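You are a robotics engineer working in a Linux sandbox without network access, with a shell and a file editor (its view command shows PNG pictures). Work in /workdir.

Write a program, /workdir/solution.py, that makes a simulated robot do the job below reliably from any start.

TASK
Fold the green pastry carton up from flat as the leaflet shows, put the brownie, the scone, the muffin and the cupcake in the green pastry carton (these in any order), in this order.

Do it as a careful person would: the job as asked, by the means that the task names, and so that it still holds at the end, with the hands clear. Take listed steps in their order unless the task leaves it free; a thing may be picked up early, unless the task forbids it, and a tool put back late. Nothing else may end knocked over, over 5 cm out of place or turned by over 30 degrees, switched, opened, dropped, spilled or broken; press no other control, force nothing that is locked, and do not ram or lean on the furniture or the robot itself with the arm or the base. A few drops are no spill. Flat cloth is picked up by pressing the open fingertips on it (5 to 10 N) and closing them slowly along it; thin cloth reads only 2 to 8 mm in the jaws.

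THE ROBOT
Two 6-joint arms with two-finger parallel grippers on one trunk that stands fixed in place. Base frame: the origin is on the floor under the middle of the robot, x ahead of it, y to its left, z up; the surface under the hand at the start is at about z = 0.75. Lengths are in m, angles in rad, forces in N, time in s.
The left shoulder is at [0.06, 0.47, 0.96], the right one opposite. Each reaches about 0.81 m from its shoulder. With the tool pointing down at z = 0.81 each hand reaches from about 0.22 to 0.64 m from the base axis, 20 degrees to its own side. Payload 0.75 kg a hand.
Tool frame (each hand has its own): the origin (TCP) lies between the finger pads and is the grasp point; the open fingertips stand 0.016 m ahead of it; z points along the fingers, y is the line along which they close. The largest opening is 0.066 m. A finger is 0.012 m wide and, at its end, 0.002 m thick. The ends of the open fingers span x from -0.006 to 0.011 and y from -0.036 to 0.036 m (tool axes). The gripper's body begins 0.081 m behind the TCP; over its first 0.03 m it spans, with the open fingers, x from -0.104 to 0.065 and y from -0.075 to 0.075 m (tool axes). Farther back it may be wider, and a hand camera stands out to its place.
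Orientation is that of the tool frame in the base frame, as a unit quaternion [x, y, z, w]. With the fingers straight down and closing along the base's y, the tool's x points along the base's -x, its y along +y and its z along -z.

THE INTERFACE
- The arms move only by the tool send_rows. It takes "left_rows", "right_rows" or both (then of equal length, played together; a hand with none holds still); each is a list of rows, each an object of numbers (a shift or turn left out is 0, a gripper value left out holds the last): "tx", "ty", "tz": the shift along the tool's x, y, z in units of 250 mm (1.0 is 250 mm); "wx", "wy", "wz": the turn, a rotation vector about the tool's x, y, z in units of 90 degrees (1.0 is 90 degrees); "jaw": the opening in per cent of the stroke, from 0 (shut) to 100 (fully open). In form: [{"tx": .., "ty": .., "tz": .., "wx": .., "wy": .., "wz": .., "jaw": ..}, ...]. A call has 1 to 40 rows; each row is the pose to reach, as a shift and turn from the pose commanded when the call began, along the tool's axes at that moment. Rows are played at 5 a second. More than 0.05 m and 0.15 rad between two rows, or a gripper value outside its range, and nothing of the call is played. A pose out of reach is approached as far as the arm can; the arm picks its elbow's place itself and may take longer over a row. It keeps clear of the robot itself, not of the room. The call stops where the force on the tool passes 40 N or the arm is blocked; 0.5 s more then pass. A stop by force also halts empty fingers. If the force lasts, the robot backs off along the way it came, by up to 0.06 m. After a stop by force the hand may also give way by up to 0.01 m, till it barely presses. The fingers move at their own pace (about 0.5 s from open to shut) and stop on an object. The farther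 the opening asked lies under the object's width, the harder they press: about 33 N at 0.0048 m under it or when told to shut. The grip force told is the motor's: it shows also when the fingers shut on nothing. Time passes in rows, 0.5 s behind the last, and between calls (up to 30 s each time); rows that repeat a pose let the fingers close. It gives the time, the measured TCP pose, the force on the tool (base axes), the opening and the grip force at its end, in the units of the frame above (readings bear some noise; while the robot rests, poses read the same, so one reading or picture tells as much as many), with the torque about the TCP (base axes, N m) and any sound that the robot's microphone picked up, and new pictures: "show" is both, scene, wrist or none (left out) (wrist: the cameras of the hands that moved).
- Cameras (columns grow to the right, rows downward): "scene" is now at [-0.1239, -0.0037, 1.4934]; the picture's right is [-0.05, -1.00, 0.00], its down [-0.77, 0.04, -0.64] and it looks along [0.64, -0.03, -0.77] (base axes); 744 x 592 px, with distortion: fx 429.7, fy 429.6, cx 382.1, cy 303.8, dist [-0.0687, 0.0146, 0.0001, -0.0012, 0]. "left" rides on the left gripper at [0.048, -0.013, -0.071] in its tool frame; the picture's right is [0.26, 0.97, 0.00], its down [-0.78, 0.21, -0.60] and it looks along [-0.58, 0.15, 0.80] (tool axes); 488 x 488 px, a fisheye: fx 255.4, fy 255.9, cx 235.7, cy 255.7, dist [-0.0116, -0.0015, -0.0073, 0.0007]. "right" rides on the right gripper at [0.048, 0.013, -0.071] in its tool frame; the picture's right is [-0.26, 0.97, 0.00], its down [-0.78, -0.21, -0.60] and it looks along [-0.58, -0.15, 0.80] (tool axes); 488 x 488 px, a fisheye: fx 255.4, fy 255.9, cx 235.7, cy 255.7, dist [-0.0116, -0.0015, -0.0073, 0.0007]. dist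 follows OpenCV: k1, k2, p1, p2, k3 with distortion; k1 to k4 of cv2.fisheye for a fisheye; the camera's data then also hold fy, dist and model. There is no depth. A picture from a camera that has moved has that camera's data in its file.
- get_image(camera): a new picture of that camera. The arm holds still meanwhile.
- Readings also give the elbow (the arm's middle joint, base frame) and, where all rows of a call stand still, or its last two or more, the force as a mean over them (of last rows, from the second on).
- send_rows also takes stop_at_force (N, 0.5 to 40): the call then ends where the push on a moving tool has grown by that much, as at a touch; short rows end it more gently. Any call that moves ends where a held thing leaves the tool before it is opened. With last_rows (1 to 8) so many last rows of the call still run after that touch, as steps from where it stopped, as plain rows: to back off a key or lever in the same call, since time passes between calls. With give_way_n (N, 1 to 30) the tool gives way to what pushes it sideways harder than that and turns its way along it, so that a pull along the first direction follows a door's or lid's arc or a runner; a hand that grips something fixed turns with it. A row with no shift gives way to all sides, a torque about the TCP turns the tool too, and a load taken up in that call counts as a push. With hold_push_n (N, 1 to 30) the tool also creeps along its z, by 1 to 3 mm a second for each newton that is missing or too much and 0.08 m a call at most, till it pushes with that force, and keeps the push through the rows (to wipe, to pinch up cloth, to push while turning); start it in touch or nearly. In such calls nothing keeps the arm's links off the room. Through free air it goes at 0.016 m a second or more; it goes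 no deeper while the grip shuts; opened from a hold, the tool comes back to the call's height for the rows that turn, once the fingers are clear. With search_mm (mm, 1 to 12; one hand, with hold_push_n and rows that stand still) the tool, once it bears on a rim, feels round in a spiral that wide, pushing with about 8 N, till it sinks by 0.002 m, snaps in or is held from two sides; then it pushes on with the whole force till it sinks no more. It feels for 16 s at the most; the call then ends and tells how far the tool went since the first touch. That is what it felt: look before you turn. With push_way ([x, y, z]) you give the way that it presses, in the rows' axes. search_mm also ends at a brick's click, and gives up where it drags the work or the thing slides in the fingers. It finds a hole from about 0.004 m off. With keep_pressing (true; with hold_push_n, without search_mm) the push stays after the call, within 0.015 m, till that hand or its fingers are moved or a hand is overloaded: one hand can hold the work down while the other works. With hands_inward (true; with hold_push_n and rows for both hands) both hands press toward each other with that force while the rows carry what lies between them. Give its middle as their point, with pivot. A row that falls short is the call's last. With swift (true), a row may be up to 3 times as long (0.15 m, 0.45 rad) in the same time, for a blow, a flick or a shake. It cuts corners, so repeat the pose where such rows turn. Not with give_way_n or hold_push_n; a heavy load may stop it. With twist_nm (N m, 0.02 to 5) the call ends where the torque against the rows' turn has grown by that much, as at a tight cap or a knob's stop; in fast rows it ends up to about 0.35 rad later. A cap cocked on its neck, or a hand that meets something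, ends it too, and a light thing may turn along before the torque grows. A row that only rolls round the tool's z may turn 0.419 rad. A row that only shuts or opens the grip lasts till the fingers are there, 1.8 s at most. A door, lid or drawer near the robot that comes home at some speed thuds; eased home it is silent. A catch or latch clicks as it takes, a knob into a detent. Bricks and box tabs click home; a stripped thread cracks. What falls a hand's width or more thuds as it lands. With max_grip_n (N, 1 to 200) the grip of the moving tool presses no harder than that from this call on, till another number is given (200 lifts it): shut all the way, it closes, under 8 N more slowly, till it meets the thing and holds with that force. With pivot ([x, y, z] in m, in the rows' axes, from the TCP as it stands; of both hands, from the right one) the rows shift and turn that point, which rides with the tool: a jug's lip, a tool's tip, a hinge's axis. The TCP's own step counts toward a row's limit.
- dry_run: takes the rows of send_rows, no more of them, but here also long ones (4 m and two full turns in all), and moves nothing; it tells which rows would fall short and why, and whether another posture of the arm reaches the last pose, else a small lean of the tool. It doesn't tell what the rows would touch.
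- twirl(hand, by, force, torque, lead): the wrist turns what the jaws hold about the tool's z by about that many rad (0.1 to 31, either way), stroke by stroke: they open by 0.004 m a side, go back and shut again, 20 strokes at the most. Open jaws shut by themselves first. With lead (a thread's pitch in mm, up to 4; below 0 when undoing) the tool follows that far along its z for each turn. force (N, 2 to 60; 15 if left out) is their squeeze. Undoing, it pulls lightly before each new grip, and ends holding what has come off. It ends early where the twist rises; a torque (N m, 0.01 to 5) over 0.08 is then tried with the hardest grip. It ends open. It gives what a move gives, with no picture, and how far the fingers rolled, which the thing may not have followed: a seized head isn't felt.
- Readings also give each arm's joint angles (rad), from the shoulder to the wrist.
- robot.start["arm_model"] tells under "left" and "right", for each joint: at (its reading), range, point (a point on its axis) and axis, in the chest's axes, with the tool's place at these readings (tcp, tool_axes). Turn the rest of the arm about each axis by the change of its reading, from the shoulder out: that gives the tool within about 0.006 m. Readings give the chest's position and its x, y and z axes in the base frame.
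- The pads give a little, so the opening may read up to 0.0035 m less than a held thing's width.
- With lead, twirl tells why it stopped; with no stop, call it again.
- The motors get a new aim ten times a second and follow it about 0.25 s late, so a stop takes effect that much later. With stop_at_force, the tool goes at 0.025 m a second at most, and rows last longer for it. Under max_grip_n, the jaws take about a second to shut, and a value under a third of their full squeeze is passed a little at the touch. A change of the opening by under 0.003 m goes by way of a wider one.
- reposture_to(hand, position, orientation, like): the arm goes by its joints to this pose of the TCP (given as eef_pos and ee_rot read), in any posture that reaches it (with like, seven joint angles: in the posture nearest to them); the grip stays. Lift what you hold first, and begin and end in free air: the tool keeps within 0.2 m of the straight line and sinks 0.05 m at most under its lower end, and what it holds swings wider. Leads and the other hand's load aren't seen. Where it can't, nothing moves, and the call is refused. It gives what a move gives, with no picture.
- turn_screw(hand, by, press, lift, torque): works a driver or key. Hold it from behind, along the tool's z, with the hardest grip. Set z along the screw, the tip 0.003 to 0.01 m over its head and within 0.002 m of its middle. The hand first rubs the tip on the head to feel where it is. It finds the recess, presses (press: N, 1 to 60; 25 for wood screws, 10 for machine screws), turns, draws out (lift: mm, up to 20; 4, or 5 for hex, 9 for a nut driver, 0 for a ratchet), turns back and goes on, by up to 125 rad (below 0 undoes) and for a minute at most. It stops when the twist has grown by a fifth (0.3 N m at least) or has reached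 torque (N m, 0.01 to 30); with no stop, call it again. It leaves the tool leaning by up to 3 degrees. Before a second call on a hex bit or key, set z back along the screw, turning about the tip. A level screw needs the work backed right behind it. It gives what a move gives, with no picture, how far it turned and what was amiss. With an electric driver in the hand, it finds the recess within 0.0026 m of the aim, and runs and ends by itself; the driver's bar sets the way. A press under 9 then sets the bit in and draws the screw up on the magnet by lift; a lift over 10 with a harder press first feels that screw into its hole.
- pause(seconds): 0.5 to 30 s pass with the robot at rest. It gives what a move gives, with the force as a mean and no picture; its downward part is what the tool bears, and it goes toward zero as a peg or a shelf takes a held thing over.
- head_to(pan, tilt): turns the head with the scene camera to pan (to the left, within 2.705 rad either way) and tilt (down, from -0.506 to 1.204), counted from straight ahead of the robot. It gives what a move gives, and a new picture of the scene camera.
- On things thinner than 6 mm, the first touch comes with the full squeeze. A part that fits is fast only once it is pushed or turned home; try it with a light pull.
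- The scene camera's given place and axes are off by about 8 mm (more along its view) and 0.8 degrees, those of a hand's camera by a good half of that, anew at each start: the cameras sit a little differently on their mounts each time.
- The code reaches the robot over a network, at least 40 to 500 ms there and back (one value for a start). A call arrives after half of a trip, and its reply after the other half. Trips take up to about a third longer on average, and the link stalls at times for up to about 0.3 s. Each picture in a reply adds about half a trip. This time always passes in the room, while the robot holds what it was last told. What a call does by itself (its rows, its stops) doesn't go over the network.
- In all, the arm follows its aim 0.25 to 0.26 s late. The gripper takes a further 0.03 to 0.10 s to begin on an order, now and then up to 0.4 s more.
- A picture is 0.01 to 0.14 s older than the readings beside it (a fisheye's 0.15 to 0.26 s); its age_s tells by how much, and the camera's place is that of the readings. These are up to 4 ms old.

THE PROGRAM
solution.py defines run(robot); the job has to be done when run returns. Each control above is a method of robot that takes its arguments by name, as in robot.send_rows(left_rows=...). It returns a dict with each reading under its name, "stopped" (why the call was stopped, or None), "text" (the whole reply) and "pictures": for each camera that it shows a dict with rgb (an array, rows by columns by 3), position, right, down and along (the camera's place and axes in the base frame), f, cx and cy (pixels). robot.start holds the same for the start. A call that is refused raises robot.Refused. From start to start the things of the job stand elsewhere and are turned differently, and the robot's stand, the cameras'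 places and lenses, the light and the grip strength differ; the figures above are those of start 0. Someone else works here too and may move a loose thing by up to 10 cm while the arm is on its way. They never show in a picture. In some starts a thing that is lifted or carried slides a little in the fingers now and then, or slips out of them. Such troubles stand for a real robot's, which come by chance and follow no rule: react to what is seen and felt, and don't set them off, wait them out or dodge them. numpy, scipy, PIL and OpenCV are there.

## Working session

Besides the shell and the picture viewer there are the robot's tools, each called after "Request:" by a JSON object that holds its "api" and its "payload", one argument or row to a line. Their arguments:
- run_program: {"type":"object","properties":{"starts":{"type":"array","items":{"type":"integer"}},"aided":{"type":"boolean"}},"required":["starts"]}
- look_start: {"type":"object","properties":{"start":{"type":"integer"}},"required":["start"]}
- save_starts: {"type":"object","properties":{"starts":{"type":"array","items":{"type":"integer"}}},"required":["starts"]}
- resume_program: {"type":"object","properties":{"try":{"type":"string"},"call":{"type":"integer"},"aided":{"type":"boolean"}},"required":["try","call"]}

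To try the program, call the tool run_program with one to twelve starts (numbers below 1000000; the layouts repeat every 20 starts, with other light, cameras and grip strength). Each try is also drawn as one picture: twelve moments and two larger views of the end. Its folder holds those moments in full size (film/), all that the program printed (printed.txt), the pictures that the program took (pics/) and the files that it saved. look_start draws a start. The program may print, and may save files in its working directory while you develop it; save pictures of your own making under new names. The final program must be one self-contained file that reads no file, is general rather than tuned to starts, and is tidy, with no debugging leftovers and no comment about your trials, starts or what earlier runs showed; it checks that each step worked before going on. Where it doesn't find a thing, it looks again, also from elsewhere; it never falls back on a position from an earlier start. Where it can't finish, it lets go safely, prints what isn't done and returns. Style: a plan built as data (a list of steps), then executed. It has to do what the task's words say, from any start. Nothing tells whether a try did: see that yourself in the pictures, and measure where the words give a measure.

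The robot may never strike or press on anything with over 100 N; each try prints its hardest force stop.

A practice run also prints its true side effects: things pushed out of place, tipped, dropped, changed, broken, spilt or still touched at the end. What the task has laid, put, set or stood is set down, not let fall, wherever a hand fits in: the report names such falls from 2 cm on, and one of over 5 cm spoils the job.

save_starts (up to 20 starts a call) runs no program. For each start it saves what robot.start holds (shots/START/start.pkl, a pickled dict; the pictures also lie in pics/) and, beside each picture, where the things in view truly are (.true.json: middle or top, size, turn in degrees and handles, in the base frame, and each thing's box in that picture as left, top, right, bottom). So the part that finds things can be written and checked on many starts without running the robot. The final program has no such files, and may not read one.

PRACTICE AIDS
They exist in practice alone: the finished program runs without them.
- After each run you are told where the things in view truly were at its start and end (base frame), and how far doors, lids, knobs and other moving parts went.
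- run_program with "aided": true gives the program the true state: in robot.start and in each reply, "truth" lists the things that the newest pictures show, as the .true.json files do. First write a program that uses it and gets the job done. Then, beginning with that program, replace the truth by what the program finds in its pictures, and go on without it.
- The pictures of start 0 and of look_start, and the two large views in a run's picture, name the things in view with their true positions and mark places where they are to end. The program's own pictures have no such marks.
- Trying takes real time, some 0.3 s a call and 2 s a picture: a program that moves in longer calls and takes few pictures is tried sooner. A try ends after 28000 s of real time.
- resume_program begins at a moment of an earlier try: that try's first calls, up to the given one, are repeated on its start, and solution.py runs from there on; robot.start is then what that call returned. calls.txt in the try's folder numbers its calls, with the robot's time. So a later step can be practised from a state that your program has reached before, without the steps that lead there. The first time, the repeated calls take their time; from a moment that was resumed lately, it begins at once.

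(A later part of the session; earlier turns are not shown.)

```bash
cd /workdir; cat geo.py kin.py lib1.py lib2.py
```

```text
import numpy as np, cv2
from scipy.spatial.transform import Rotation as Rot
def cam_R(c): return np.array([c['right'],c['down'],c['along']],float)
def project(c,P):
    P=np.atleast_2d(np.asarray(P,float)); q=(P-np.asarray(c['position']))@cam_R(c).T
    d=np.asarray(c['dist'])
    if c['model']=='fisheye':
        r=np.hypot(q[:,0],q[:,1])+1e-12; th=np.arctan2(r,q[:,2])
        td=th*(1+d[0]*th**2+d[1]*th**4+d[2]*th**6+d[3]*th**8)
        x,y=q[:,0]/r*td,q[:,1]/r*td
    else:
        a,b=q[:,0]/q[:,2],q[:,1]/q[:,2]; r2=a*a+b*b
        k=1+d[0]*r2+d[1]*r2**2+d[4]*r2**3
        x=a*k+2*d[2]*a*b+d[3]*(r2+2*a*a); y=b*k+d[2]*(r2+2*b*b)+2*d[3]*a*b
    return np.stack([c['f']*x+c['cx'],c['fy']*y+c['cy']],1)
def rays(c,uv):
    uv=np.atleast_2d(np.asarray(uv,float)); x=(uv[:,0]-c['cx'])/c['f']; y=(uv[:,1]-c['cy'])/c['fy']; d=np.asarray(c['dist'])
    if c['model']=='fisheye':
        td=np.hypot(x,y)+1e-12; th=td.copy()
        for _ in range(12): th=td/(1+d[0]*th**2+d[1]*th**4+d[2]*th**6+d[3]*th**8)
        q=np.stack([x/td*np.sin(th),y/td*np.sin(th),np.cos(th)],1)
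    else:
        a,b=x.copy(),y.copy()
        for _ in range(12):
            r2=a*a+b*b; k=1+d[0]*r2+d[1]*r2**2+d[4]*r2**3
            a,b=(x-2*d[2]*a*b-d[3]*(r2+2*a*a))/k,(y-d[2]*(r2+2*b*b)-2*d[3]*a*b)/k
        q=np.stack([a,b,np.ones_like(a)],1); q/=np.linalg.norm(q,axis=1)[:,None]
    return q@cam_R(c)
def on_plane(c,uv,z):
    r=rays(c,uv); p=np.asarray(c['position']); return p+r*((z-p[2])/r[:,2])[:,None]
def ortho(c,img,x0,x1,y0,y1,z=0.752,res=0.001):
    xs=np.arange(x1,x0,-res); ys=np.arange(y1,y0,-res)
    X,Y=np.meshgrid(xs,ys,indexing='ij')
    uv=project(c,np.stack([X.ravel(),Y.ravel(),np.full(X.size,z)],1)).astype(np.float32)
    return cv2.remap(img,uv[:,0].reshape(X.shape),uv[:,1].reshape(X.shape),cv2.INTER_CUBIC)
import math
def rotv(v): return Rot.from_rotvec(v).as_matrix()
def Rz(a): c,s=math.cos(a),math.sin(a); return np.array([[c,-s,0],[s,c,0],[0,0,1.]])
def Ry(a): c,s=math.cos(a),math.sin(a); return np.array([[c,0,s],[0,1.,0],[-s,0,c]])
def Rx(a): c,s=math.cos(a),math.sin(a); return np.array([[1.,0,0],[0,c,-s],[0,s,c]])
D=math.pi/180
DOWN=np.diag([-1.,1.,-1.])
R0=Ry(-math.pi/2)@DOWN
SIDE={'left':1,'right':-1}
UPPER=math.hypot(0.06,0.3); KINK=math.atan2(0.06,0.3); FORE=0.3; HAND=0.2
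def shoulder(h): return np.array([0.06,0.47*SIDE[h],0.96])
def joints(h,reading):
    m=-SIDE[h]; q=reading; return np.array([m*q[0],q[1],q[3],m*q[4],q[5],m*q[6]])
def fk(h,q,full=False):
    A=Rz(q[0]); B=A@Ry(q[1]); e=shoulder(h)+B@[0.06,0,0.3]
    C=B@Ry(q[2]-math.pi/2); w=e+C@[FORE,0,0]; E=C@Rx(q[3]); F=E@Ry(q[4]); G=F@Rx(q[5]); p=w+G@[HAND,0,0]
    if full:
        return p,G@R0,[shoulder(h),shoulder(h),e,w,w,w],[np.array([0,0,1.]),A[:,1],A[:,1],C[:,0],E[:,1],F[:,0]]
    return p,G@R0
def ik(h,p,R):
    w=p-HAND*R[:,2]-shoulder(h); r=math.hypot(w[0],w[1]); d=np.linalg.norm(w)
    if d>UPPER+FORE-1e-4: return None
    q1=math.atan2(w[1],w[0])
    q2=math.atan2(r,w[2])-math.acos((UPPER**2+d*d-FORE**2)/(2*UPPER*d))-KINK
    q3=math.pi-math.acos((UPPER**2+FORE**2-d*d)/(2*UPPER*FORE))+KINK
    M=(Rz(q1)@Ry(q2+q3-math.pi/2)).T@R@R0.T
    q5=math.acos(np.clip(M[0,0],-1,1)); q4=math.atan2(M[1,0],-M[2,0]); q6=math.atan2(M[0,1],M[0,2])
    return np.array([q1,q2,q3,q4,q5,q6])
import json, time, pickle
np.set_printoptions(suppress=True,linewidth=200)
DATA=[]
class Rig:
    def __init__(s,robot):
        s.jaw={'left':100.,'right':100.}; s.robot=robot; s.last=robot.start; s.cmd={}
        for h in ('left','right'): s.cmd[h]=s.pose(h)
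    def pose(s,h):
        return np.array(s.last[h+'_eef_pos'],float),Rot.from_quat(s.last[h+'_ee_rot']).as_matrix()
    def q(s,h): return joints(h,s.last[h+'_joint angles'])
    def row(s,h,p,R,jaw=None):
        q=ik(h,p,R)
        assert q is not None and q[2]>0.3 and q[4]<2.18 and q[1]<1.2 and abs(q[5])<3.03 and abs(q[3])<3.03,(h,p,q)
        p0,R0=s.cmd[h]; t=R0.T@(p-p0)/0.25; w=Rot.from_matrix(R0.T@R).as_rotvec()/(math.pi/2)
        r=dict(tx=t[0],ty=t[1],tz=t[2],wx=w[0],wy=w[1],wz=w[2])
        if jaw is not None:
            jaw=0. if jaw<4.9 else jaw
            if abs(jaw-s.jaw[h])>=4.9: s.jaw[h]=jaw
            r['jaw']=s.jaw[h]
        return {k:float(v) for k,v in r.items()}
    def line(s,a,b,step=0.04,turn=0.13,n=None):
        w=Rot.from_matrix(a[1].T@b[1]).as_rotvec()
        n=n or max(1,int(math.ceil(max(np.linalg.norm(b[0]-a[0])/step,np.linalg.norm(w)/turn))))
        return [(a[0]+(b[0]-a[0])*k/n,a[1]@rotv(w*k/n)) for k in range(1,n+1)]
    def play(s,paths,jaw={},**kw):
        for h in list(paths):
            out=[]; prev=s.cmd[h]
            for w in paths[h]:
                seg=s.line(prev,w[:2],0.045,0.14); out+=[x+tuple(w[2:]) for x in seg]; prev=w[:2]
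            paths[h]=out
        n=max(len(p) for p in paths.values())
        paths={h:p+[p[-1]]*(n-len(p)) for h,p in paths.items()}
        for i in range(0,n,40):
            k=dict(kw)
            if i+40<n: k.pop('show',None)
            rows={h+'_rows':[s.row(h,q[0],q[1],q[2] if len(q)>2 else jaw.get(h)) for q in p[i:i+40]] for h,p in paths.items()}
            s.last=s.robot.send_rows(**rows,**k); s.calls+=1
            extra=[l for l in s.last['text'].split('\n') if not (l.startswith(('left_','right_','time_s','chest','head','truth','stop')) or 'joints allow' in l)]
            if extra: print('  TEXT',[e[:300] for e in extra])
            if 'out of reach' in s.last['text'] and not s.last['stopped']: s.last['stopped']='reach'
            if s.last['stopped']:
                print('STOP',s.last['stopped'][:200])
                for h in paths: s.cmd[h]=s.pose(h); s.jaw[h]=-99
                break
            for h,p in paths.items():
                s.cmd[h]=p[i:i+40][-1][:2]
                DATA.append((h,ik(h,*s.cmd[h]),s.q(h),s.last[h+'_contact_force'],s.last[h+'_moment']))
        return s.last
    def go(s,h,p,R=None,jaw=None,step=0.04,turn=0.13,hold=0,**kw):
        R=s.cmd[h][1] if R is None else R
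        path=s.line(s.cmd[h],(np.array(p,float),R),step,turn)
        return s.play({h:path+[path[-1]]*hold},{h:jaw},**kw)
    def say(s,h,tag=''):
        p,R=s.pose(h); pc,Rc=s.cmd[h]
        print(f"{tag} t={s.last['time_s']:.1f} {h} pos {np.round(p,4)} err mm {np.round((p-pc)*1e3,1)} rot deg {np.round(Rot.from_matrix(R@Rc.T).as_rotvec()/D,1)} F {s.last[h+'_contact_force']} w {s.last[h+'_width']} g {s.last[h+'_gripper_force']}")
def things(r):
    t=r.get('truth') or []
    return {x['name'].replace('green pastry ',''):x for x in t}
TIP=np.array([-0.004,0.0,0.016])
KP=np.array([55,240,227,10.4,40,11.])
class Stopped(Exception): pass
class Exp(Rig):
    BAND=np.array([5.5,9.5,7.5,2.5,2.,4.])*1e-3
    def __init__(s,robot,dq=None,psi=None):
        Rig.__init__(s,robot); s.calls=0; s.dq=dq or {h:np.zeros(6) for h in SIDE}
        s.bias={h:np.zeros(6) for h in SIDE}; s.aim={h:s.q(h) for h in SIDE}; s.dirs={h:np.zeros(6) for h in SIDE}
        s.frame()
    def frame(s):
        T=things(s.last); s.o=np.array(T['carton']['centre']); s.o[2]=0.75; s.psi=(T['carton']['yaw']+90)*D
    def world(s,p,R): return s.o+Rz(s.psi)@np.array(p,float),Rz(s.psi)@R
    def toq(s,h,p,R):
        P,Q=s.world(p,R); q=ik(h,P-Q@TIP,Q); assert q is not None,(h,p); return q-s.dq[h]
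    def ofq(s,h,q):
        P,Q=fk(h,q+s.dq[h]); return Rz(-s.psi)@(P+Q@TIP-s.o),Rz(-s.psi)@Q
    def tip(s,h): return s.ofq(h,s.q(h))
    def goal(s,h): return s.ofq(h,s.aim[h])
    def rows(s,h,path):
        out=[]; prev=s.aim[h]
        for w in path:
            q=s.toq(h,w[0],w[1]); d=q-prev; prev=q
            s.dirs[h]=np.clip(s.dirs[h]+d/0.002,-1,1)
            ff=np.zeros(6)
            if len(w)>3:
                _,_,o,a=fk(h,q+s.dq[h],True); F=Rz(s.psi)@np.array(w[3],float); x=s.o+Rz(s.psi)@w[4]
                ff=np.array([np.dot(np.cross(a[i],x-o[i]),F) for i in range(6)])/KP
            k=1-0.55*min(1,abs(w[3][2])/12) if len(w)>3 else 1
            out.append(fk(h,q+s.dirs[h]*s.BAND*[1,k,k,1,1,1]-s.bias[h]+ff)+tuple(w[2:3]))
        s.aim[h]=prev; return out
    def follow(s,paths,**kw):
        r=s.play({h:s.rows(h,p) for h,p in paths.items()},**kw)
        if r['stopped']:
            for h in paths: s.aim[h]=s.q(h); s.dirs[h]*=0
            if 'left the tool' not in r['stopped'] or any(len(w)>3 and w[3][2]<-5 for p in paths.values() for w in p): raise Stopped(r['stopped'])
            k=int(r['stopped'].split('row ')[1].split()[0]); return s.follow({h:p[min(k,len(p))-1:] for h,p in paths.items()},**kw)
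        return r
    def to(s,h,p,R=None,jaw=None,step=0.025,turn=0.1,hold=0,learn=False,**kw):
        a=s.goal(h); R=a[1] if R is None else R
        path=s.line(a,(np.array(p,float),R),step,turn)
        r=s.follow({h:path+[path[-1]]*hold},jaw={h:jaw},**kw)
        if learn: s.learn(h)
        return r
    def learn(s,h): s.bias[h]=s.bias[h]+0.6*(s.q(h)-s.aim[h])
    def st(s,h,tag=''):
        p,R=s.tip(h); pg,Rg=s.goal(h); T=things(s.last)
        ang=' '.join(f"{''.join(w[0] for w in n.split()[1:])}={x['now']:.0f}" for n,x in sorted(T.items()) if 'now' in x)
        c=T['carton']; cc=Rz(-s.psi)@(np.array(c['centre'])-s.o)*1e3
        print(f"{tag:8s} {s.last['time_s']:.0f}s {h[0]} tip {np.round(p*1e3,1)} e {np.round((p-pg)*1e3,1)} r {np.round(Rot.from_matrix(R@Rg.T).as_rotvec()/D,1)} F {np.round(s.last[h+'_contact_force']).astype(int)} w {s.last[h+'_width']*1e3:.1f} g {s.last[h+'_gripper_force']:.0f} | c {np.round(cc).astype(int)} {c['yaw']+90-s.psi/D:.0f} t{c['tilt']} {ang}")
DQ12={'left':np.array([0.06,0,0.2,-0.07,-0.07,0.0])*D,'right':np.array([.38,-.74,.78,.66,-2.16,2.0])*D}
def mm(*a): return np.array(a,float)*1e-3
def pct(w): return float(np.clip(w/66*100,0,100))
import builtins
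LOG=open('log.txt','w')
def print(*a): builtins.print(*a,file=LOG,flush=True)
KNOWN={}
def ang(g,n):
    KNOWN.update({k:x['now'] for k,x in things(g.last).items() if 'now' in x}); return KNOWN.get('carton '+n,0)
UP=np.array([0,0,1.])
def unit(a): return np.array([math.cos(a*D),math.sin(a*D),0])
def base_for(az,prefer):
    """tool down, closing along azimuth az (deg, carton frame); of the two ways the one nearest to prefer"""
    y=az-90
    while y-prefer>90: y-=180
    while y-prefer<=-90: y+=180
    return Rz(y*D)@DOWN
def apose(A,az,w,roll,jw=None,N=0,share=0,prefer=-60):
    d=unit(az); Q=rotv(np.cross(d,UP)*roll*D)
    return np.array(A,float)*1e-3+Q@d*w/2000,Q@base_for(az,prefer),pct(w if jw is None else jw),[0,0,-N],(np.array(A,float)+Q@d*w*share)*1e-3
def reframe(g):
    T=things(g.last)
    if 'carton' not in T: print('NO CARTON'); return
    g.o=np.array(T['carton']['centre']); g.o[2]=0.75
    a=T['carton front wall']['pivot'] if 'carton front wall' in T else None
    ps=[]
    if 'carton left outer wall' in T and 'carton right outer wall' in T:
        d=np.array(T['carton left outer wall']['pivot'])-np.array(T['carton right outer wall']['pivot']); ps.append(math.atan2(d[1],d[0])-math.pi/2)
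    ps.append((T['carton']['yaw']+90)*D); g.psi=np.mean(ps)
def brief(g,h,names):
    p,R=g.tip(h); T=things(g.last); c=Rz(-g.psi)@(np.array(T['carton']['centre'])-g.o)*1e3
    return f"[{'/'.join('%.0f'%T['carton '+n]['now'] if 'carton '+n in T else '?' for n in names)} w{g.last[h+'_width']*1e3:.1f} g{g.last[h+'_gripper_force']:.0f} F{','.join('%.0f'%x for x in g.last[h+'_contact_force'])} c{c[0]:.0f},{c[1]:.0f}]"

def resumed(robot,psi=None):
    g=Exp(robot,DQ12); p,R=g.pose('left'); p=p+[0,0,0.02]
    g.last=robot.reposture_to(hand='left',position=list(map(float,p)),orientation=list(map(float,Rot.from_matrix(R).as_quat())),like=g.last['left_joint angles'])
    g.cmd['left']=(p,R); g.aim['left']=g.q('left'); g.calls=1; g.last['truth']=robot.start['truth']; reframe(g)
    g.to('left',mm(0,0,100),Rz(-90*D)@DOWN,jaw=100,learn=True); g.to('left',mm(0,0,92),learn=True,show='both'); reframe(g); return g
```

```bash
cd /workdir; cat lib3.py lib4.py lib5.py lib6.py; cat e7.py
```

```text
def yawfor(az,prefer=-50):
    y=az-90
    while y-prefer>90: y-=180
    while y-prefer<=-90: y+=180
    return y-az
def jp(A,az,off,w,roll,jw=None,N=0,share=0):
    d=unit(az); Q=rotv(np.cross(d,UP)*roll*D); A=np.array(A,float)
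    return A*1e-3+Q@d*w/2000,Q@Rz((az+off)*D)@DOWN,pct(w if jw is None else jw),[0,0,-N],(A+Q@d*w*share)*1e-3
def sind(a): return math.sin(a*D)
def cosd(a): return math.cos(a*D)
class Sec:
    def __init__(s,g,o,az,names,prefer=-50):
        s.g=g; s.h='left'; s.o=np.array([o[0],o[1],0.]); s.az=az; s.off=yawfor(az,prefer); s.d=unit(az); s.names=names; s.out=[]
    def A(s,a,z,rho,w,jw=None,N=0,share=0): return jp(s.o+s.d*a+UP*z,s.az,s.off,w,rho,jw,N,share)
    def M(s,a,z,rho,w,jw=None,N=0): return s.A(a-w/2*cosd(rho),z-w/2*sind(rho),rho,w,jw,N,0.5)
    def B(s,a,z,rho,w,jw=None,N=0): return s.A(a-w*cosd(rho),z-w*sind(rho),rho,w,jw,N,1)
    def w(s): return s.g.last['left_width']*1e3
    def where(s):
        p,R=s.g.tip(s.h); p=p*1e3-s.o; rho=math.atan2(R[:,2]@s.d,-R[2,2])/D; w=s.w()
        return p@s.d-w/2*cosd(rho),p[2]-w/2*sind(rho),rho,w,p@np.cross(UP,s.d)
    def run(s,rows,tag=None,show='none',**kw):
        r=s.g.follow({s.h:rows},show=show if tag else 'none',**kw)
        if tag: s.note(tag)
        return r
    def note(s,tag):
        g=s.g; T=things(g.last); a,z,rho,w,t=s.where(); globals()['ang'](g,'')
        c=Rz(-g.psi)@(np.array(T['carton']['centre'])-g.o)*1e3 if 'carton' in T else [99,99,99]
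        ang='/'.join('%.0f'%T['carton '+n]['now'] if 'carton '+n in T else '?' for n in s.names)
        dy=(T['carton']['yaw']+90-g.psi/D) if 'carton' in T else 99
        print(f"  {tag:6s} #{g.calls} [{ang}] A {a:.0f},{z:.0f} t{t:.0f} r{rho:.0f} w{w:.1f} g{g.last['left_gripper_force']:.0f} F{','.join('%.0f'%x for x in g.last['left_contact_force'])} c{c[0]:.0f},{c[1]:.0f},{c[2]:.0f} y{dy:.0f}")
    def over(s,way,safe):
        g=s.g; p,R=g.goal(s.h); P,Q,j=way[:3]; top=max(safe*1e-3,P[2])
        if p[2]<top-0.002: g.to(s.h,[p[0],p[1],top])
        g.to(s.h,[P[0],P[1],top],Q,jaw=j,step=0.035,turn=0.13,learn=True,max_grip_n=200)
        if top>P[2]+0.001: g.to(s.h,P,Q,jaw=j,step=0.015,learn=True)
    def rise(s,z,tag='left',jaw=None):
        g=s.g; p,R=g.goal(s.h); g.to(s.h,[p[0],p[1],z*1e-3],jaw=jaw,step=0.015,show='both'); s.note(tag); reframe(g)
    def ratchet(s,gap,L,a0,F,N,rho,safe,low,back=12,chunk=9,spare=4.5):
        """A anchored gap behind the hinge, B on the flap's edge (radius L, elevation a0), roll to rho"""
        flat=a0<2; r0=-1.5 if flat else 2; h=0 if flat else L*sind(a0)-(gap+L*cosd(a0))*sind(r0)-0.7
        span=lambda r: gap*cosd(r)+math.sqrt(max(1,L*L-(h+gap*sind(r)+(2 if flat else 0))**2))-0.1*h
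        z=lambda r: 0.5+2*sind(max(r,0)); share=0.5 if flat else 0
        w0=min(65.5,span(r0)+spare); s.over(s.A(-gap,low,r0,w0),safe)
        s.run([s.A(-gap,k,r0,w0) for k in np.linspace(low,1,max(2,int(low/8)+2))[1:]]+[s.A(-gap,0.5,r0,w0,None,N*k,share) for k in (0.3,0.7,1,1)])
        jw=span(r0)-7; w=span(r0)-1.5
        rows=[s.A(-gap,0.5,r0,w+2,jw,N,share)]*4
        if flat: rows+=[s.A(-gap,0.5,r0,w+1,jw,N,k) for k in (0.33,0.17)]+[s.A(-gap,0.5,r0+(7-r0)*(k/3)**1.5,w,jw,N) for k in range(4)]
        s.run(rows,'pinch',max_grip_n=F); r=7 if flat else r0; held=s.w()>jw+2
        while held and r<rho:
            r1=min(rho,r+chunk); w=s.w(); dw=lambda k: w+span(k)-span(r)
            if dw(r1)-5<jw: jw=min(jw-3.5,dw(r1)-6)
            s.run([s.A(-gap,z(k),k,dw(k),jw,N) for k in np.linspace(r,r1,4)[1:]],'roll'); r=r1; held=s.w()>jw+1.5
        w=s.w(); r1=max(r-back,3) if held else max(r,3)
        if held and back:
            dw=lambda k: w+span(k)-span(r)
            s.run([s.A(-gap,z(k),k,dw(k),jw,N*0.7) for k in np.linspace(r,r1,4)[1:]]); w=s.w()
        w1=min(66,max(w+12,gap+L*0.9)); r2=max(3,r1-12)
        s.run([s.A(-gap,z(r1)+1,r1,w,jw,0)]+[s.A(-gap,z(r1)+2+3*k,r1+(r2-r1)*k,w+4+(w1-w-4)*k) for k in (0,0.5,1,1)],max_grip_n=200)
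        s.rise(safe); return held
    def clamp(s,L,a0,safe,depth=16,z0=2.5):
        """fingers either side of a raised flap, close while rising"""
        e=np.array([L*cosd(a0),L*sind(a0)]); z0=max(z0,e[1]-depth); b=e[0]+5; w0=min(66,b+3-0.6*(z0-2.5)/math.tan(a0*D))
        s.over(s.B(b,e[1]+8,0,w0),safe); s.run([s.B(b,k,0,w0) for k in np.linspace(e[1]+4,z0,4)]+[s.B(b,z0,0,w0)],'down')
        d=e[1]-z0; rows=[]; prev=w0
        for th in a0+(84-a0)*np.array([0,0.1,0.22,0.36,0.52,0.72,1]):
            e=np.array([L*cosd(th),L*sind(th)]); w=max(0,d/math.tan(th*D)-0.1*d+1.5/sind(th))
            jw=max(0,min(prev-3.5,w-4)); prev=jw
            rows.append(s.B(e[0]-0.1*d,e[1]-d+(th-a0)/15,0,w,jw))
        z=L-d+4; s.run(rows+[s.M(1,z,0,2,0)]*2,'k',max_grip_n=200)
        while s.w()>2.5 and z<L+2: z+=4; s.run([s.M(1,z,0,2,0)]*3,'k+')
        return L-d+1
    def turn(s,r,rho0,rho1,N0,N1,tag='turn'):
        n=int(abs(rho1-rho0)/6)+2
        s.run([s.M(-r*sind(k-6),r*cosd(k-6)+0.7,k,2,0,N) for k,N in zip(np.linspace(rho0,rho1,n),np.linspace(N0,N1,n))],tag)
    def press(s,r,rho0,theta,N,rest,safe):
        def at(th,rho,w,N,up=0): return s.B((r+up)*cosd(th)+0.75*sind(th),(r+up)*sind(th)+1.5,rho,w,None,N)
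        t0=92+rho0; ks=np.linspace(0,1,7)
        way=[(t0+(theta-t0)*k,rho0+(10-rho0)*k,4+21*k,N*(1-0.35*k)) for k in ks]
        s.run([at(*x) for x in way[:4]],'pd1'); s.run([at(*x) for x in way[4:]+way[-1:]],'pd2')
        s.run([at(theta+(rest-8-theta)*k,10*(1-k),25+10*k,N*0.65*max(0,1-2*k)) for k in ks[1:]],'back')
        s.rise(safe)
def sweep(g,su,sv,names,N=18):
    s=Sec(g,(0,0),90,names); at=lambda n,v: np.array([su*(61-n),sv*(98.5+v)]); a=at(43,47); A=(*a,0.5)
    key=np.array([(-18,36),(-9,35),(0,34),(11,26),(22,18),(26,10),(29,2),(27,-7),(24,-15)],float)
    ds=[at(*k)-a for k in key]; az=np.unwrap([math.atan2(d[1],d[0]) for d in ds])/D; ws=[float(np.hypot(*d)) for d in ds]; off=yawfor(az[4])
    pose=lambda i,z=0.5,n=N: jp((*a,z),az[i],off,ws[i],math.asin(3.5/ws[i])/D,None,n)
    s.over(pose(0,52,0),60); s.run([pose(0,z,0) for z in (40,28,16,6,1)]+[pose(0,0.5,N*k) for k in (0.5,1,1)],'land')
    def path(idx):
        rows=[]
        for i,j in zip(idx[:-1],idx[1:]):
            n=int(abs(az[j]-az[i])/5)+1
            for k in np.arange(1,n+1)/n:
                w=ws[i]+(ws[j]-ws[i])*k; rows.append(jp(A,az[i]+(az[j]-az[i])*k,off,w,math.asin(3.5/w)/D,None,N))
        return rows
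    s.run(path([0,1,2,3,4]),'e1'); s.run(path([4,5,6,7,8]),'e2'); s.run(path([8,7,6,5,4,3])+[pose(3,3,0)]); s.rise(62)
def fold_by_clamp(s,L,a0,theta,safe,N=14):
    r=s.clamp(L,a0,safe)
    if s.w()<4: s.turn(r,0,18,0,3,None); s.turn(r,24,43,5,N); s.press(r,43,theta,N,0.6*(theta-12),safe)
    else: s.run([s.M(5,L,0,36)]*3); s.rise(safe)
def drag(g,x,y,psi=0,N=12,tol=0.008):
    for k in range(4):
        dp=Rz(-g.psi)@(np.array([x,y,0.75])-g.o)*1e3; da=psi-g.psi/D
        if np.linalg.norm(dp)<tol*1e3 and abs(da)<3: return
        s=Sec(g,(0,0),90,[]); off=yawfor(90)
        def at(p,a,z,N): return jp(p-unit(90+a)*30+UP*z,90+a,off,60,0,None,N,0.5)
        need=abs(da)/0.3; pts=[np.zeros(3),dp]
        if np.linalg.norm(dp)<need:
            e=unit(90)*min(15,need/4); pts=[np.zeros(3)]+[e,-e]*int(math.ceil(need/60))+[dp]
        L=np.cumsum([0]+[np.linalg.norm(b-a) for a,b in zip(pts[:-1],pts[1:])]); rows=[]
        for t in np.linspace(0,L[-1],int(L[-1]/5)+2)[1:]:
            p=np.array([np.interp(t,L,[q[i] for q in pts]) for i in range(3)]); rows.append(at(p,da*t/L[-1],1,N))
        s.over(at(pts[0],0,8,0),60); s.run([at(pts[0],0,4,0),at(pts[0],0,1,N/2),at(pts[0],0,1,N)]+rows+[rows[-1]]*2+[at(dp,da,1,N/2),at(dp,da,3,0)]); print('drag',dp.round(),round(da)); s.rise(70)
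def long_wall(g,su):
    nm='back' if su>0 else 'front'; az=0 if su>0 else 180; names=[nm+' wall',f'left {nm} ear']
    for k in range(3):
        print('ear',nm); s=Sec(g,(su*77,98.5),90,names)
        if s.ratchet(5,57,0,5,16,42,60,7,chunk=18): break
    for k in range(3):
        e=ang(g,names[1]); hh=28*sind(e); print('ear edge',nm); s=Sec(g,(su*61,98.5+28*cosd(e)),az,names)
        s.ratchet(21,math.hypot(38.5,hh),math.atan2(hh,38.5)/D+ang(g,names[0]),6,20,42,60,25,chunk=20)
        if ang(g,names[0])>17: break
    for k in range(3):
        print('clamp',nm); fold_by_clamp(Sec(g,(su*61,0),az,names),42.2,ang(g,names[0]),150,60)
        if ang(g,names[0])>74: break
def inner_wall(g,sv):
    n=endnames(sv); az=90*sv
    for k in range(3):
        print('inner'); s=Sec(g,(0,sv*147.6),az,n)
        if s.ratchet(20,40.7,0,5,18,38,60,7,chunk=16): break
    for k in range(2):
        print('inner clamp'); fold_by_clamp(Sec(g,(0,sv*146.5),az,n),42,ang(g,n[1])+ang(g,n[2]),172,62,N=10)
        if ang(g,n[1])+ang(g,n[2])>82: break
def outer_wall(g,sv):
    n=endnames(sv); az=90*sv
    for k in range(3):
        a=ang(g,n[0]); print('outer'); s=Sec(g,(0,sv*100.8),az,n)
        s.ratchet(12 if a<10 else 19,46.5,a+4.5,7,18,42,68,60,chunk=14,spare=8)
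        if ang(g,n[0])>42: break
def ears(g):
    for su,sv in ((-1,1),(1,1),(-1,-1),(1,-1)):
        nm='back' if su>0 else 'front'; print('sweep',su,sv)
        sweep(g,su,sv,[f"{'left' if sv>0 else 'right'} {nm} ear",nm+' wall'])
def endnames(sv):
    e='left' if sv>0 else 'right'
    return [e+' outer wall',e+' wall top',e+' inner wall',e+' front ear',e+' back ear','front wall','back wall']
def reach(gap,L,theta,rho):
    """jaw opening at which finger B touches a flap at angle theta, finger A standing gap behind its hinge"""
    x,z=gap+L*cosd(theta),L*sind(theta); h=z*cosd(rho)-x*sind(rho)
    w=x*cosd(rho)+z*sind(rho)-0.105*max(h,0)
    if theta>90+rho-6: w=max(w,(gap*sind(theta)+0.75)/sind(theta-rho))
    return w
def lever(s,gap,L,a0,theta,rho,N,safe,low,F=6,spare=5,chunk=14,grip=200,end=None,extra=0):
    flat=a0<3; r0=-1.5 if flat else 3; share=0.5 if flat else 0; end=rho if end is None else end
    z=lambda r: 0.5+2*sind(max(r,0))
    w0=min(65.5,gap+L*cosd(a0)+spare)
    s.over(s.A(-gap,low,r0,w0),safe)
    s.run([s.A(-gap,k,r0,w0) for k in np.linspace(low,1,max(2,int(low/8)+2))[1:]]+[s.A(-gap,z(r0),r0,w0,None,N*k,share) for k in (0.3,0.7,1,1)])
    r,th=r0,a0; held=True; w=w0; jw=w0
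    if a0<40:
        w=reach(gap,L,a0,r0); h=L*sind(a0)*cosd(r0)-(gap+L*cosd(a0))*sind(r0) if not flat else 1
        def angle(r): return r+math.asin(min(1,(h+gap*sind(r))/L))/D
        span=lambda r: reach(gap,L,angle(r),r)
        jw=w-7; w-=1.5; rows=[s.A(-gap,0.5,r0,w+2,jw,N,share)]*4
        if flat: rows+=[s.A(-gap,0.5,r0,w+1,jw,N,k) for k in (0.33,0.17)]+[s.A(-gap,0.5,r0+(7-r0)*(k/3)**1.5,w,jw,N) for k in range(4)]
        s.run(rows,'pinch',max_grip_n=F); r=7 if flat else r0; held=s.w()>jw+2 or not flat
        while held and r<rho and (flat or angle(r)-r<38):
            r1=min(rho,r+chunk); w=s.w(); dw=lambda k: w+span(k)-span(r)
            if dw(r1)-5<jw: jw=min(jw-3.5,dw(r1)-6)
            s.run([s.A(-gap,z(k),k,dw(k),jw,N) for k in np.linspace(r,r1,4)[1:]],'roll'); r=r1; held=s.w()>jw+1.5 or not flat
        th=angle(r); w=s.w()
    if theta:
        n=max(4,int((theta-th)/7)); rows=[]; rs=r
        for k in np.arange(1,n+1)/n:
            t=th+(theta-th)*k; r=min(rs+(end-rs)*min(1,k*1.5),max(rs,t-42)); w=min(w,reach(gap,L,t,r)-extra*0.6*k**2); jw=min(jw,w-1-extra*0.4*k**2); rows.append(s.A(-gap,z(r),r,w,jw,N))
        s.run(rows[:n//2],'close',max_grip_n=grip); s.run(rows[n//2:]+[rows[-1]]*2,'closed'); th=theta; w=s.w()
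    elif held:
        r1=r-12; s.run([s.A(-gap,z(k),k,w+span(k)-span(r),jw,N) for k in np.linspace(r,r1,4)[1:]]); r=r1; w=s.w()
    rest=0.6*(th-12)*0.7
    need=gap+L*cosd(rest)+5; r1=max(4,min(r,20,math.acos(min(1,need/66))/D)); w1=min(66,max(need/cosd(r1),w+12)); n=max(3,int((r-r1)/6)+1,int((w1-w)/7)); rows=[]
    for k in np.arange(1,n+1)/n:
        rr=r+(r1-r)*k; rows.append(s.A(-gap,z(rr),rr,w+(w1-w)*min(1,k*1.3),None,N*(1-0.3*k)))
    s.run(rows+[rows[-1],s.A(-gap,z(r1),r1,w1,None,N*0.3),s.A(-gap,z(r1)+3,r1,w1)],'open',max_grip_n=200)
    s.rise(safe); return held
def hook(s,alpha,beta,r=36,P=8,drag=8,rho=-15,safe=85):
    K=lambda a: 46.8*np.array([cosd(a+1),sind(a+1)])+[0,0.75]
    def tip(a,phi): return K(a)+r*np.array([-cosd(phi),-sind(phi)])+0.75*np.array([-sind(phi),cosd(phi)])
    def opening(A,a,rho,spare):
        d=np.array([cosd(rho),sind(rho)]); n=np.array([-d[1],d[0]]); k=K(a)+[1.5,0]-A; w=k@d-0.105*max(0,k@n)
        if a>84+rho: w=max(w,(A[1]*cosd(a)-A[0]*sind(a)+0.75)/sind(a-rho))
        return min(66,w+spare)
    phi0=alpha+beta-180; a1=alpha+8; A0=tip(alpha,phi0); rows=[]
    s.over(s.A(A0[0]+2,A0[1]+8,rho,58),safe)
    for k in np.linspace(0,1,7):
        A=tip(alpha+8*k,phi0*(1-k)-3*k); rows.append(s.A(A[0]-drag*0.5*k,A[1],rho,58,None,1.5*k))
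    s.run(rows,'down'); rows=[]; sh=drag*0.5
    for k,(a,phi) in enumerate(((a1+4,2),(70,9),(75,17),(80,27))):
        A=tip(max(a,a1),phi); rows+=[s.A(A[0]-sh-drag*0.5*(k+1)/4,A[1],rho,opening(A,a,rho,8),None,P)]*2
    s.run(rows,'lever'); rows=[]; sh=drag
    for a,phi,rr,sp,N in ((83,37,rho,2,P),(85,48,rho,0,P*0.8),(87,60,rho*0.8,-1,P*0.6),(89,72,rho*0.5,-2,P*0.4),(90,82,rho*0.2,-2,P*0.3),(90,90,0,-3,P*0.3)):
        A=tip(a,phi); A[1]=max(A[1],12); w=opening(A,a,rr,0); rows+=[s.A(A[0]-sh,A[1],rr,w+max(sp,0),max(0,w+sp),N)]*2
    s.run(rows[:6],'sq1'); s.run(rows[6:]+[s.M(-2.3-sh,12,0,6,0,2)]*3,'sq2')
def ear(g,su,sv,names,N=18,anchor=(11,-40),key=((-20,14),(-10,21),(2,22),(14,18),(22,8),(25,-4),(22,-15),(17,-22),(13,-26)),rho=10):
    s=Sec(g,(0,0),90,names); at=lambda n,v: np.array([su*(61-n),sv*(98.5+v)]); a=at(*anchor)
    ds=[at(*k)-a for k in key]; az=np.unwrap([math.atan2(d[1],d[0]) for d in ds])/D; ws=[float(np.hypot(*d))/cosd(rho) for d in ds]; off=yawfor((az[0]+az[-1])/2)
    def pose(x,z=0.5,n=N):
        i=np.arange(len(key)); w=np.interp(x,i,ws); return jp((*a,z),np.interp(x,i,az),off,w,rho,None,n)
    s.over(pose(0,50,0),58); s.run([pose(0,z,0) for z in (40,28,16,6,1)]+[pose(0,0.5,N*k) for k in (0.5,1,1)],'land'); m=len(key)-1
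    s.run([pose(x) for x in np.arange(0.5,4.1,0.5)],'e1'); s.run([pose(x) for x in np.arange(4.5,m+0.1,0.5)]+[pose(m)],'e2',max_grip_n=8)
    s.run([pose(x) for x in np.arange(m-1,3.1,-1)]+[pose(3.3),pose(3.3,0.5,N*0.3),pose(3.3,3,0)],'back'); s.rise(58)

def beta(g,n): return ang(g,n[1])+ang(g,n[2])
def one_end(g,sv,first=0):
    n=endnames(sv); az=90*sv; inner=lambda: Sec(g,(0,sv*147.6),az,n); outer=lambda: Sec(g,(0,sv*100.8),az,n)
    if first<=0:
        for k in range(3):
            print('inner 1')
            b=beta(g,n); lever(inner(),21,40.7,b,0,38,18,58,7+42*sind(b),F=5,chunk=16)
            if beta(g,n)>18: break
    if first<=1:
        for su,i in ((1,4),(-1,3)):
            for k in range(2):
                print('ear',su); ear(g,su,sv,n)
                if ang(g,n[i])>70: break
    if first<=2:
        for k in range(3):
            b=beta(g,n); gap=min(32,61-42*cosd(b)); print('inner 2',round(gap)); lever(inner(),gap,42,b,152,33,20,58,45,F=5,spare=6,extra=4)
            if beta(g,n)>73: break
        else: return
    if first<=3:
        for k in range(3):
            print('outer 1')
            lever(outer(),7,47.3,ang(g,n[0]),0,38,20,80,60,F=7,spare=11)
            if ang(g,n[0])>12: break
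        for k in range(3):
            a=ang(g,n[0]); gap=min(30,61-47.3*cosd(a)); print('outer 2',round(gap)); lever(outer(),gap,47.3,a,100+(gap-15)*0.6,35,20,80,60,F=7)
            if ang(g,n[0])>52: break
    if ang(g,n[0])<45: return
    print('hook'); s=outer(); hook(s,ang(g,n[0]),beta(g,n),r=33,drag=0); return s
def steps(keys,jaw=3.4,turn=5.):
    """keys: rows (rho,w,N,...) -> rows with small steps in w and rho"""
    keys=np.array(keys,float); d=np.abs(np.diff(keys,axis=0)); t=np.r_[0,np.cumsum(np.maximum(np.maximum(d[:,1]/jaw,d[:,0]/turn),1e-3))]
    n=max(1,int(t[-1])); return np.array([np.interp(np.linspace(0,t[-1],n+1)[1:],t,keys[:,i]) for i in range(keys.shape[1])]).T
def guarded(f):
    def run(s,*a,**k):
        try: return f(s,*a,**k)
        except Stopped:
            g=s.g; p,R=g.goal('left'); g.to('left',p+[0,0,0.004],jaw=pct(min(66,s.w()+10)),hold=2,max_grip_n=200); s.rise(75,'stopped',jaw=100)
    return run
@guarded
def lever(s,gap,L,a0,theta,rho,N,safe,low,F=6,spare=4,chunk=14,extra=0,N1=None,tip=30,end=None):
    flat=a0<3; r0=-1.5 if flat else 3; share=0.5 if flat else 0; N1=N1 or N
    z=lambda r: 0.5+2*sind(max(r,0))
    ease=lambda N: max(11,N-max(0,np.linalg.norm(s.g.last['left_contact_force'])-26)*0.7)
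    w0=min(65.5,gap+max(0,L*cosd(a0))+spare+(5 if a0>80 else 0))
    s.over(s.A(-gap,low,r0,w0),safe)
    s.run([s.A(-gap,k,r0,w0) for k in np.linspace(low,1,max(2,int(low/8)+2))[1:]]+[s.A(-gap,z(r0),r0,w0,None,N*k,share) for k in (0.3,0.7,1,1)])
    r,th=r0,a0; held=True; w=w0; jw=w0
    if a0<40:
        w=reach(gap,L,a0,r0); h=L*sind(a0)*cosd(r0)-(gap+L*cosd(a0))*sind(r0) if not flat else 1
        def angle(r): return r+math.asin(min(1,(h+gap*sind(r))/L))/D
        span=lambda r: reach(gap,L,angle(r),r)
        jw=w-7; w-=1.5; rows=[s.A(-gap,0.5,r0,w+2,jw,N,share)]*4
        if flat: rows+=[s.A(-gap,0.5,r0,w+1,jw,N,k) for k in (0.33,0.17)]+[s.A(-gap,0.5,r0+(7-r0)*(k/3)**1.5,w,jw,N) for k in range(4)]
        s.run(rows,'pinch',max_grip_n=F); r=7 if flat else r0; held=s.w()>jw+2 or not flat
        while held and r<rho:
            r1=min(rho,r+chunk); w=s.w(); dw=lambda k: w+span(k)-span(r); N=ease(N)
            if dw(r1)-5<jw: jw=min(jw-3.5,dw(r1)-6)
            s.run([s.A(-gap,z(k),k,dw(k),jw,N) for k in np.linspace(r,r1,4)[1:]],'roll'); r=r1; held=s.w()>s.g.jaw['left']*0.66+1.5
        th=angle(r); w=s.w()
        if held or th-r<24: theta=0
        else: th=max(th,min(t for t in range(20,120) if reach(gap,L,t,r)<w or t==119))
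    if theta:
        keys=[(r,w,0,0)]; rs=r
        for k in np.linspace(0,1,25)[1:]:
            t=th+(theta-th)*k; r=min(rs+(t-th)*0.9,rho,max(rs,t-42))
            if end: r=min(r,np.interp(t,[90,130],[rho,end]))
            if gap>L: r=min(r,math.atan2(tip*sind(t)+1.5,gap+tip*cosd(t))/D)
            w=min(w,reach(gap,L,t,r)-extra*k**2); keys.append((r,w,np.interp(t,[145,160],[0,5]) if gap>L else 0,max(0,-cosd(t))*0.6))
        way=steps(keys); parts=np.array_split(way,max(2,len(way)//4))
        for i,part in enumerate(parts):
            rows=[]; N=ease(N)
            for r,w,n,sh in part: jw=min(jw,w-1); rows.append(s.A(-gap,z(r),r,w,jw,N-n,sh))
            s.run(rows+rows[-1:]*(i==len(parts)-1),'close',max_grip_n=200)
        th=theta; w=s.w(); N1=N
        back=[(r,w,N1*0.6)]+[(k[0],k[1],10) for k in keys[::-1] if k[1]>w+2 and k[0]>=min(r,20)]
    else:
        back=[(r,w,N*0.6)]
        if held:
            r1=r-12; s.run([s.A(-gap,z(k),k,w+span(k)-span(r),jw,N*0.7) for k in np.linspace(r,r1,4)[1:]]); back=[(r1,s.w(),10)]
    rest=0.6*(th-12)*0.8; need=gap+L*max(0,cosd(rest))+5
    r1=max(4,min(back[-1][0],15,math.acos(min(1,need/66))/D)); w1=min(66,max(need/cosd(r1),back[-1][1]+4))
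    if theta: back=[b for b in back if b[1]<w1-8] or back[:1]
    rows=[s.A(-gap,z(r),r,w,None,n) for r,w,n in steps(back+[(r1,w1,9)])]
    s.run(rows+[rows[-1],s.A(-gap,z(r1),r1,w1,None,3),s.A(-gap,z(r1)+3,r1,w1)],'open',max_grip_n=200)
    s.rise(safe); return held
@guarded
def ear(s,su,sv,N=16,anchor=(12,-37),key=((-37,3),(-24,14),(-11,21),(2,22),(14,18),(22,8),(25,-4),(22,-14),(18,-20),(15,-23)),rho=10):
    at=lambda n,v: np.array([su*(61-n),sv*(98.5+v)]); a=at(*anchor)
    ds=[at(*k)-a for k in key]; az=np.unwrap([math.atan2(d[1],d[0]) for d in ds])/D; ws=[float(np.hypot(*d))/cosd(rho) for d in ds]; off=yawfor((az[0]+az[-1])/2)
    pose=lambda b,w,n,z=0.5: jp((*a,z),b,off,w,rho,None,n)
    s.over(pose(az[0],ws[0],0,50),58); s.run([pose(az[0],ws[0],0,z) for z in (40,28,16,6,1)]+[pose(az[0],ws[0],N*k) for k in (0.5,1,1)],'land')
    keys=[(b,w,N) for b,w in zip(az,ws)]; rows=[pose(*k) for k in steps(keys,turn=6)]; m=len(rows)//2
    s.run(rows[:m],'e1'); s.run(rows[m:]+[rows[-1]],'e2',max_grip_n=8)
    rows=[pose(*k) for k in steps([(b,w,9) for b,w,n in keys[:3:-1]],turn=8)]
    s.run(rows+[pose(az[4],ws[4],3),pose(az[4],ws[4],0,3)],'back',max_grip_n=200); s.rise(58)
def upright(g,su,names,theta=89):
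    nm='back' if su>0 else 'front'; s=Sec(g,(su*61,0),0 if su>0 else 180,names); a=ang(g,nm+' wall'); gap=22; N=10
    w0=gap+42.2*cosd(min(a,80))+8; s.over(s.A(-gap,48,6,w0),90)
    s.run([s.A(-gap,k,6,w0) for k in (36,24,12,4,1)]+[s.A(-gap,0.7,6,w0,None,N*k) for k in (0.5,1,1)])
    w1=reach(gap,42.2,theta,6)+0.75; rows=[s.A(-gap,0.7,6,w,None,N) for r,w in steps([(6,w0),(6,w1)])]
    s.run(rows+rows[-1:],'up'); s.run(rows[::-1][1:]+[s.A(-gap,0.7,6,w0,None,3),s.A(-gap,4,6,w0)]); s.rise(90)
def hook2(s,alpha,beta,r=33,rho=-15,drag=10):
    K=lambda a: 46.8*np.array([cosd(a+1),sind(a+1)])+[0,0.75]
    def tip(a,phi): return K(a)+r*np.array([-cosd(phi),-sind(phi)])+0.75*np.array([-sind(phi),cosd(phi)])
    def opening(A,a,rho,spare):
        d=np.array([cosd(rho),sind(rho)]); n=np.array([-d[1],d[0]]); k=K(a)+[1.5,0]-A; w=k@d-0.105*max(0,k@n)
        if a>84+rho: w=max(w,(A[1]*cosd(a)-A[0]*sind(a)+0.75)/sind(a-rho))
        return min(66,w+spare)
    phi0=alpha+beta-180; A0=tip(alpha,phi0); rows=[]
    s.over(s.A(A0[0]+2,A0[1]+8,rho,62),90)
    for k in np.linspace(0,1,7):
        A=tip(alpha+2*k,phi0*(1-k)-4*k); rows.append(s.A(*A,rho,62,None,1.0*k))
    s.run(rows,'down')
    for a,phi,sp in ((65,2,8),(72,9,8),(78,17,6),(82,26,4),(85,36,3),(87,46,2)):
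        A=tip(max(a,alpha),phi); sh=drag*min(1,(a-58)/22); s.run([s.A(A[0]-sh,A[1],rho,opening(A,a,rho,sp),None,3)]*2,'lev'); print('      aim',(A-[sh,0]).round())
    if max(ang(s.g,s.names[3]),ang(s.g,s.names[4]))>112: return False
    for a,phi,rr,sp,N in ((88,57,rho*0.8,0,3),(89,70,rho*0.5,-2,3),(90,82,rho*0.2,-2,2),(90,90,0,-3,2)):
        A=tip(a,phi); w=opening(A,a,rr,0); s.run([s.A(A[0]-drag,A[1],rr,w+max(sp,0),max(0,w+sp),N)]*2,'sq')
    return True

def carry(g,x,y,su,tol=0.012):
    dp=Rz(-g.psi)@(np.array([x,y,0.75])-g.o)*1e3; da=-g.psi/D
    if np.linalg.norm(dp)<tol*1e3 and abs(da)<5: return
    nm='back' if su>0 else 'front'; a=min(88,ang(g,nm+' wall')); az=0 if su>0 else 180; s=Sec(g,(su*61,0),az,[nm+' wall']); rho=a-90; r=26; print('carry',dp.round(),round(da))
    at=lambda r,w: s.M(r*cosd(a),r*sind(a)+0.75,rho,w)
    s.over(at(52,26),90); s.run([at(k,26) for k in (42,34,r,r)]+[at(r,2)[:2]+(0,)]*4)
    def moved(k,w,j):
        p,R=at(r,w)[:2]; return Rz(da*k*D)@p+dp*k*1e-3+[0,0,0.001],Rz(da*k*D)@R,j
    n=int(max(np.linalg.norm(dp)/10,abs(da)/4))+2
    s.run([moved(k,2,0) for k in np.linspace(0,1,n)]+[moved(1,2,0)]); s.run([moved(1,2,pct(26))]*3); s.rise(90)
def raise_wall(g,su,sv,rho,keep):
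    nm='back' if su>0 else 'front'; az=0 if su>0 else 180; e='left' if sv>0 else 'right'; names=[nm+' wall',f'{e} {nm} ear',('front' if su>0 else 'back')+' wall']
    for k in range(12):
        a,b=ang(g,names[0]),ang(g,names[1])
        if a>84.5: return
        keep()
        if a<12 and b<12:
            print('ear end',nm); lever(Sec(g,(su*77,sv*98.5),90*sv,names),5,57,max(0,b) if a<3 else 0,0,42,16,60,9+57*sind(max(0,b))+35*sind(a),F=5,chunk=18)
        elif a<12:
            hh=28*sind(b); print('ear edge',nm)
            lever(Sec(g,(su*61,sv*(98.5+28*cosd(b))),az,names),21,math.hypot(38.5,hh),math.atan2(hh,38.5)/D+a,0,rho,18,60,35,F=6,chunk=18)
        else:
            gap=min(45,62-42.2*cosd(a)); th=np.interp(gap,[20,30,35,40,43],[122,140,150,155,160]); print('wall',nm,round(gap),round(th))
            lever(Sec(g,(su*61,0),az,names),gap,42.2,a,th,34,17,58,48,F=7,spare=3.5,chunk=11)
def one_end(g,sv,keep,first=0,last=9):
    n=endnames(sv); az=90*sv; inner=lambda: Sec(g,(0,sv*147.6),az,n); outer=lambda: Sec(g,(0,sv*100.8),az,n)
    if first<=0:
        for su,i in ((1,4),(-1,3)):
            for k in range(2):
                keep(); print('ear',su); ear(Sec(g,(0,0),90,n),su,sv)
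                if ang(g,n[i])>68: break
            else: return
    if first<=1<=last:
        for k in range(7):
            b=beta(g,n)
            if b>74: break
            keep(); gap=min(32,61-42*cosd(b)); print('inner',round(gap))
            if b<12: lever(inner(),21,40.7,b,0,36,16,58,45,F=5,chunk=16)
            else: lever(inner(),gap,42,b,152,28 if b<40 else 17,16,58,45,F=5,spare=6,extra=2,end=17)
        else: return
    if first<=3<=last:
        for k in range(6):
            a=ang(g,n[0])
            if a>54: break
            keep(); gap=min(30,61-47.3*cosd(a)); print('outer',round(gap))
            if a<10: lever(outer(),7,47.3,a,0,36,16,80,60,F=7,spare=11)
            else: lever(outer(),gap,47.3,a,103+(gap-15)*0.3,34,16,80,60,F=7,chunk=11)
    if ang(g,n[0])<45 or last<4: return
    keep(); upright(g,1,n); upright(g,-1,n); print('hook'); s=outer(); ok=hook2(s,ang(g,n[0]),beta(g,n)); a,z,rho,w,t=s.where()
    if ok:
        s.run([s.M(a+w/2,z-k,0,w,0,N) for k,N in ((1,5),(2,10),(2,12),(2,12))],'press')
        s.run([s.M(a+w/2,z,0,w,0),s.M(a+w/2,z,0,16),s.M(a+w/2,z,0,16)],'let')
    s.rise(85)
def oblique(sv,side,A,B,pitch,flip,N=0,share=1,spare=0):
    """finger tips at (t,a,z) of an end wall"""
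    C=lambda x: np.array([side*x[0],sv*(x[1]+100.8),x[2]],float)
    a,b=C(A),C(B); w=np.linalg.norm(b-a); d=(b-a)/w
    e0=np.cross(d,UP)*side*sv; e0/=np.linalg.norm(e0); n0=np.cross(d,e0); n0*=np.sign(n0[2])
    e=e0*cosd(pitch)+n0*sind(pitch); n=n0*cosd(pitch)-e0*sind(pitch)
    x=-e*flip; R=np.array([x,np.cross(-n,x),-n]).T
    return (a+b)/2e3,R,pct(max(0,w+spare)),[0,0,-N],(a+(b-a)*share)*1e-3
def close_end(g,sv,side=1,flip=1,r=33,w=56,drag=8,da0=35):
    n=endnames(sv); s=Sec(g,(0,sv*100.8),90*sv,n); alpha,b=ang(g,n[0]),beta(g,n); tB=-18
    K=lambda a: 46.8*np.array([cosd(a+1),sind(a+1)])+[0,0.75]
    tip=lambda a,phi: K(a)+r*np.array([-cosd(phi),-sind(phi)])+0.75*np.array([-sind(phi),cosd(phi)])
    def atB(B,da,dz,p,N=0,share=1): return oblique(sv,side,(tB+math.sqrt(w*w-da*da-dz*dz),B[0]-da,B[1]-dz),(tB,*B),p,flip,N,share)
    def atA(A,da,dz,p,N=0): return atB(A+[da,dz],da,dz,p,N,0)
    def where():
        p,R=g.tip('left'); y=R[:,1]*np.sign(R[:,1]@[-side,sv,0])
        print('        ',*[np.round([x[0]*side,x[1]*sv-100.8,x[2]],1) for x in (p*1e3-y*s.w()/2,p*1e3+y*s.w()/2)])
    phi0=alpha+b-180; A0=tip(alpha,phi0)+[4,0]
    s.over(atA(A0+[2,8],da0,12,0),90); rows=[]
    for k in np.linspace(0,1,7): rows.append(atA(tip(alpha+2*k,phi0*(1-k)-4*k)+[4*(1-k),0],da0,12+2*k,0,k))
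    s.run(rows,'down')
    for a,phi in ((65,2),(72,9),(78,16),(83,24)):
        A=tip(max(a,alpha),phi); sh=drag*min(1,(a-58)/22); s.run([atA(A-[sh,0],da0,14,3,3)]*2,'lev')
    B=tip(83,24)+[da0-drag,14]; where()
    s.run([atB(B-[0,1],da0,14,3,N) for N in (5,8,8)],'land'); where()
    for da,dz,p,N,inw,down in ((32,18,5,13,0,1),(29,21,9,15,1,2),(27,21,14,15,2,3.5),(27,21,19,15,3,4.5)):
        s.run([atB(B-[inw,down],da,dz,p,N)]*2,'press'); where()
    t=tB+math.sqrt(w*w-27**2-21**2); A=np.array([t,B[0]-3-27,B[1]-4.5-21])
    def about(da,dz,p,N=0,share=0): return oblique(sv,side,A,A+[-math.sqrt(max(0,w*w-da*da-dz*dz)),da,dz],p,flip,N,share)
    s.run([about(27,23,16,8,1),about(27,26,12,3,1),about(28,29,8),about(28,29,8)],'lift'); where()
    s.run([about(34,29,5),about(40,28,2),about(46,24,0),about(50,18,0),about(50,18,0)],'swing'); where()
    s.run([about(53,12,0),about(55.3,6,0),about(55.99,0,0),about(55.99,0,0)],'swung'); where()
    pose=lambda a,z,b,N,spare=0: oblique(sv,side,(t,a,z),(t,b,z),0,flip,N,0.3,spare)
    s.run([pose(A[1],A[2],A[1]+k,1) for k in (50,44,38)]+[pose(A[1],A[2],A[1]+38,1)],'near')
    s.run([pose(-5.3-30*cosd(phi),45-30*sind(phi),b,2) for phi,b in ((48,3),(57,1.5),(64,1),(70,0.75),(70,0.75))],'sq')
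    s.run([pose(-5.3-29*cosd(phi),45-29*sind(phi),0.75,2,-12) for phi in (76,82,88,90,90,90,90,90)],'light',max_grip_n=3)
    for z,N in ((15,4),(14,6),(13,8)): s.run([pose(-5.3,z,0.75,N,-6)]*2,'push')
    s.run([pose(-5.3,13,0.75,8,-6)]*4,'grip',max_grip_n=9)
    for z,N in ((12,14),(11,18),(9,20)): s.run([pose(-5.3,z,0.75,N,-6)]*2,'push')
    s.run([pose(-5.3,10,0.75,12,-6)]*4,'grip',max_grip_n=200)
    for ro in (3,6,9): s.run([oblique(sv,side,(t,-5.3,10-ro*0.105),(t,0.75,10),0,flip,15,0,-9)]*2,'roll')
    s.run([pose(-5.3,11,0.75,0,-6)]+[pose(-5.3-k*0.7,11+k*0.3,0.75+k*0.3,0) for k in (4,12,24,36,50,50)],'let'); s.rise(85)
def run(robot):
    g=resumed(robot); close_end(g,1)
    print('calls',g.calls)
```

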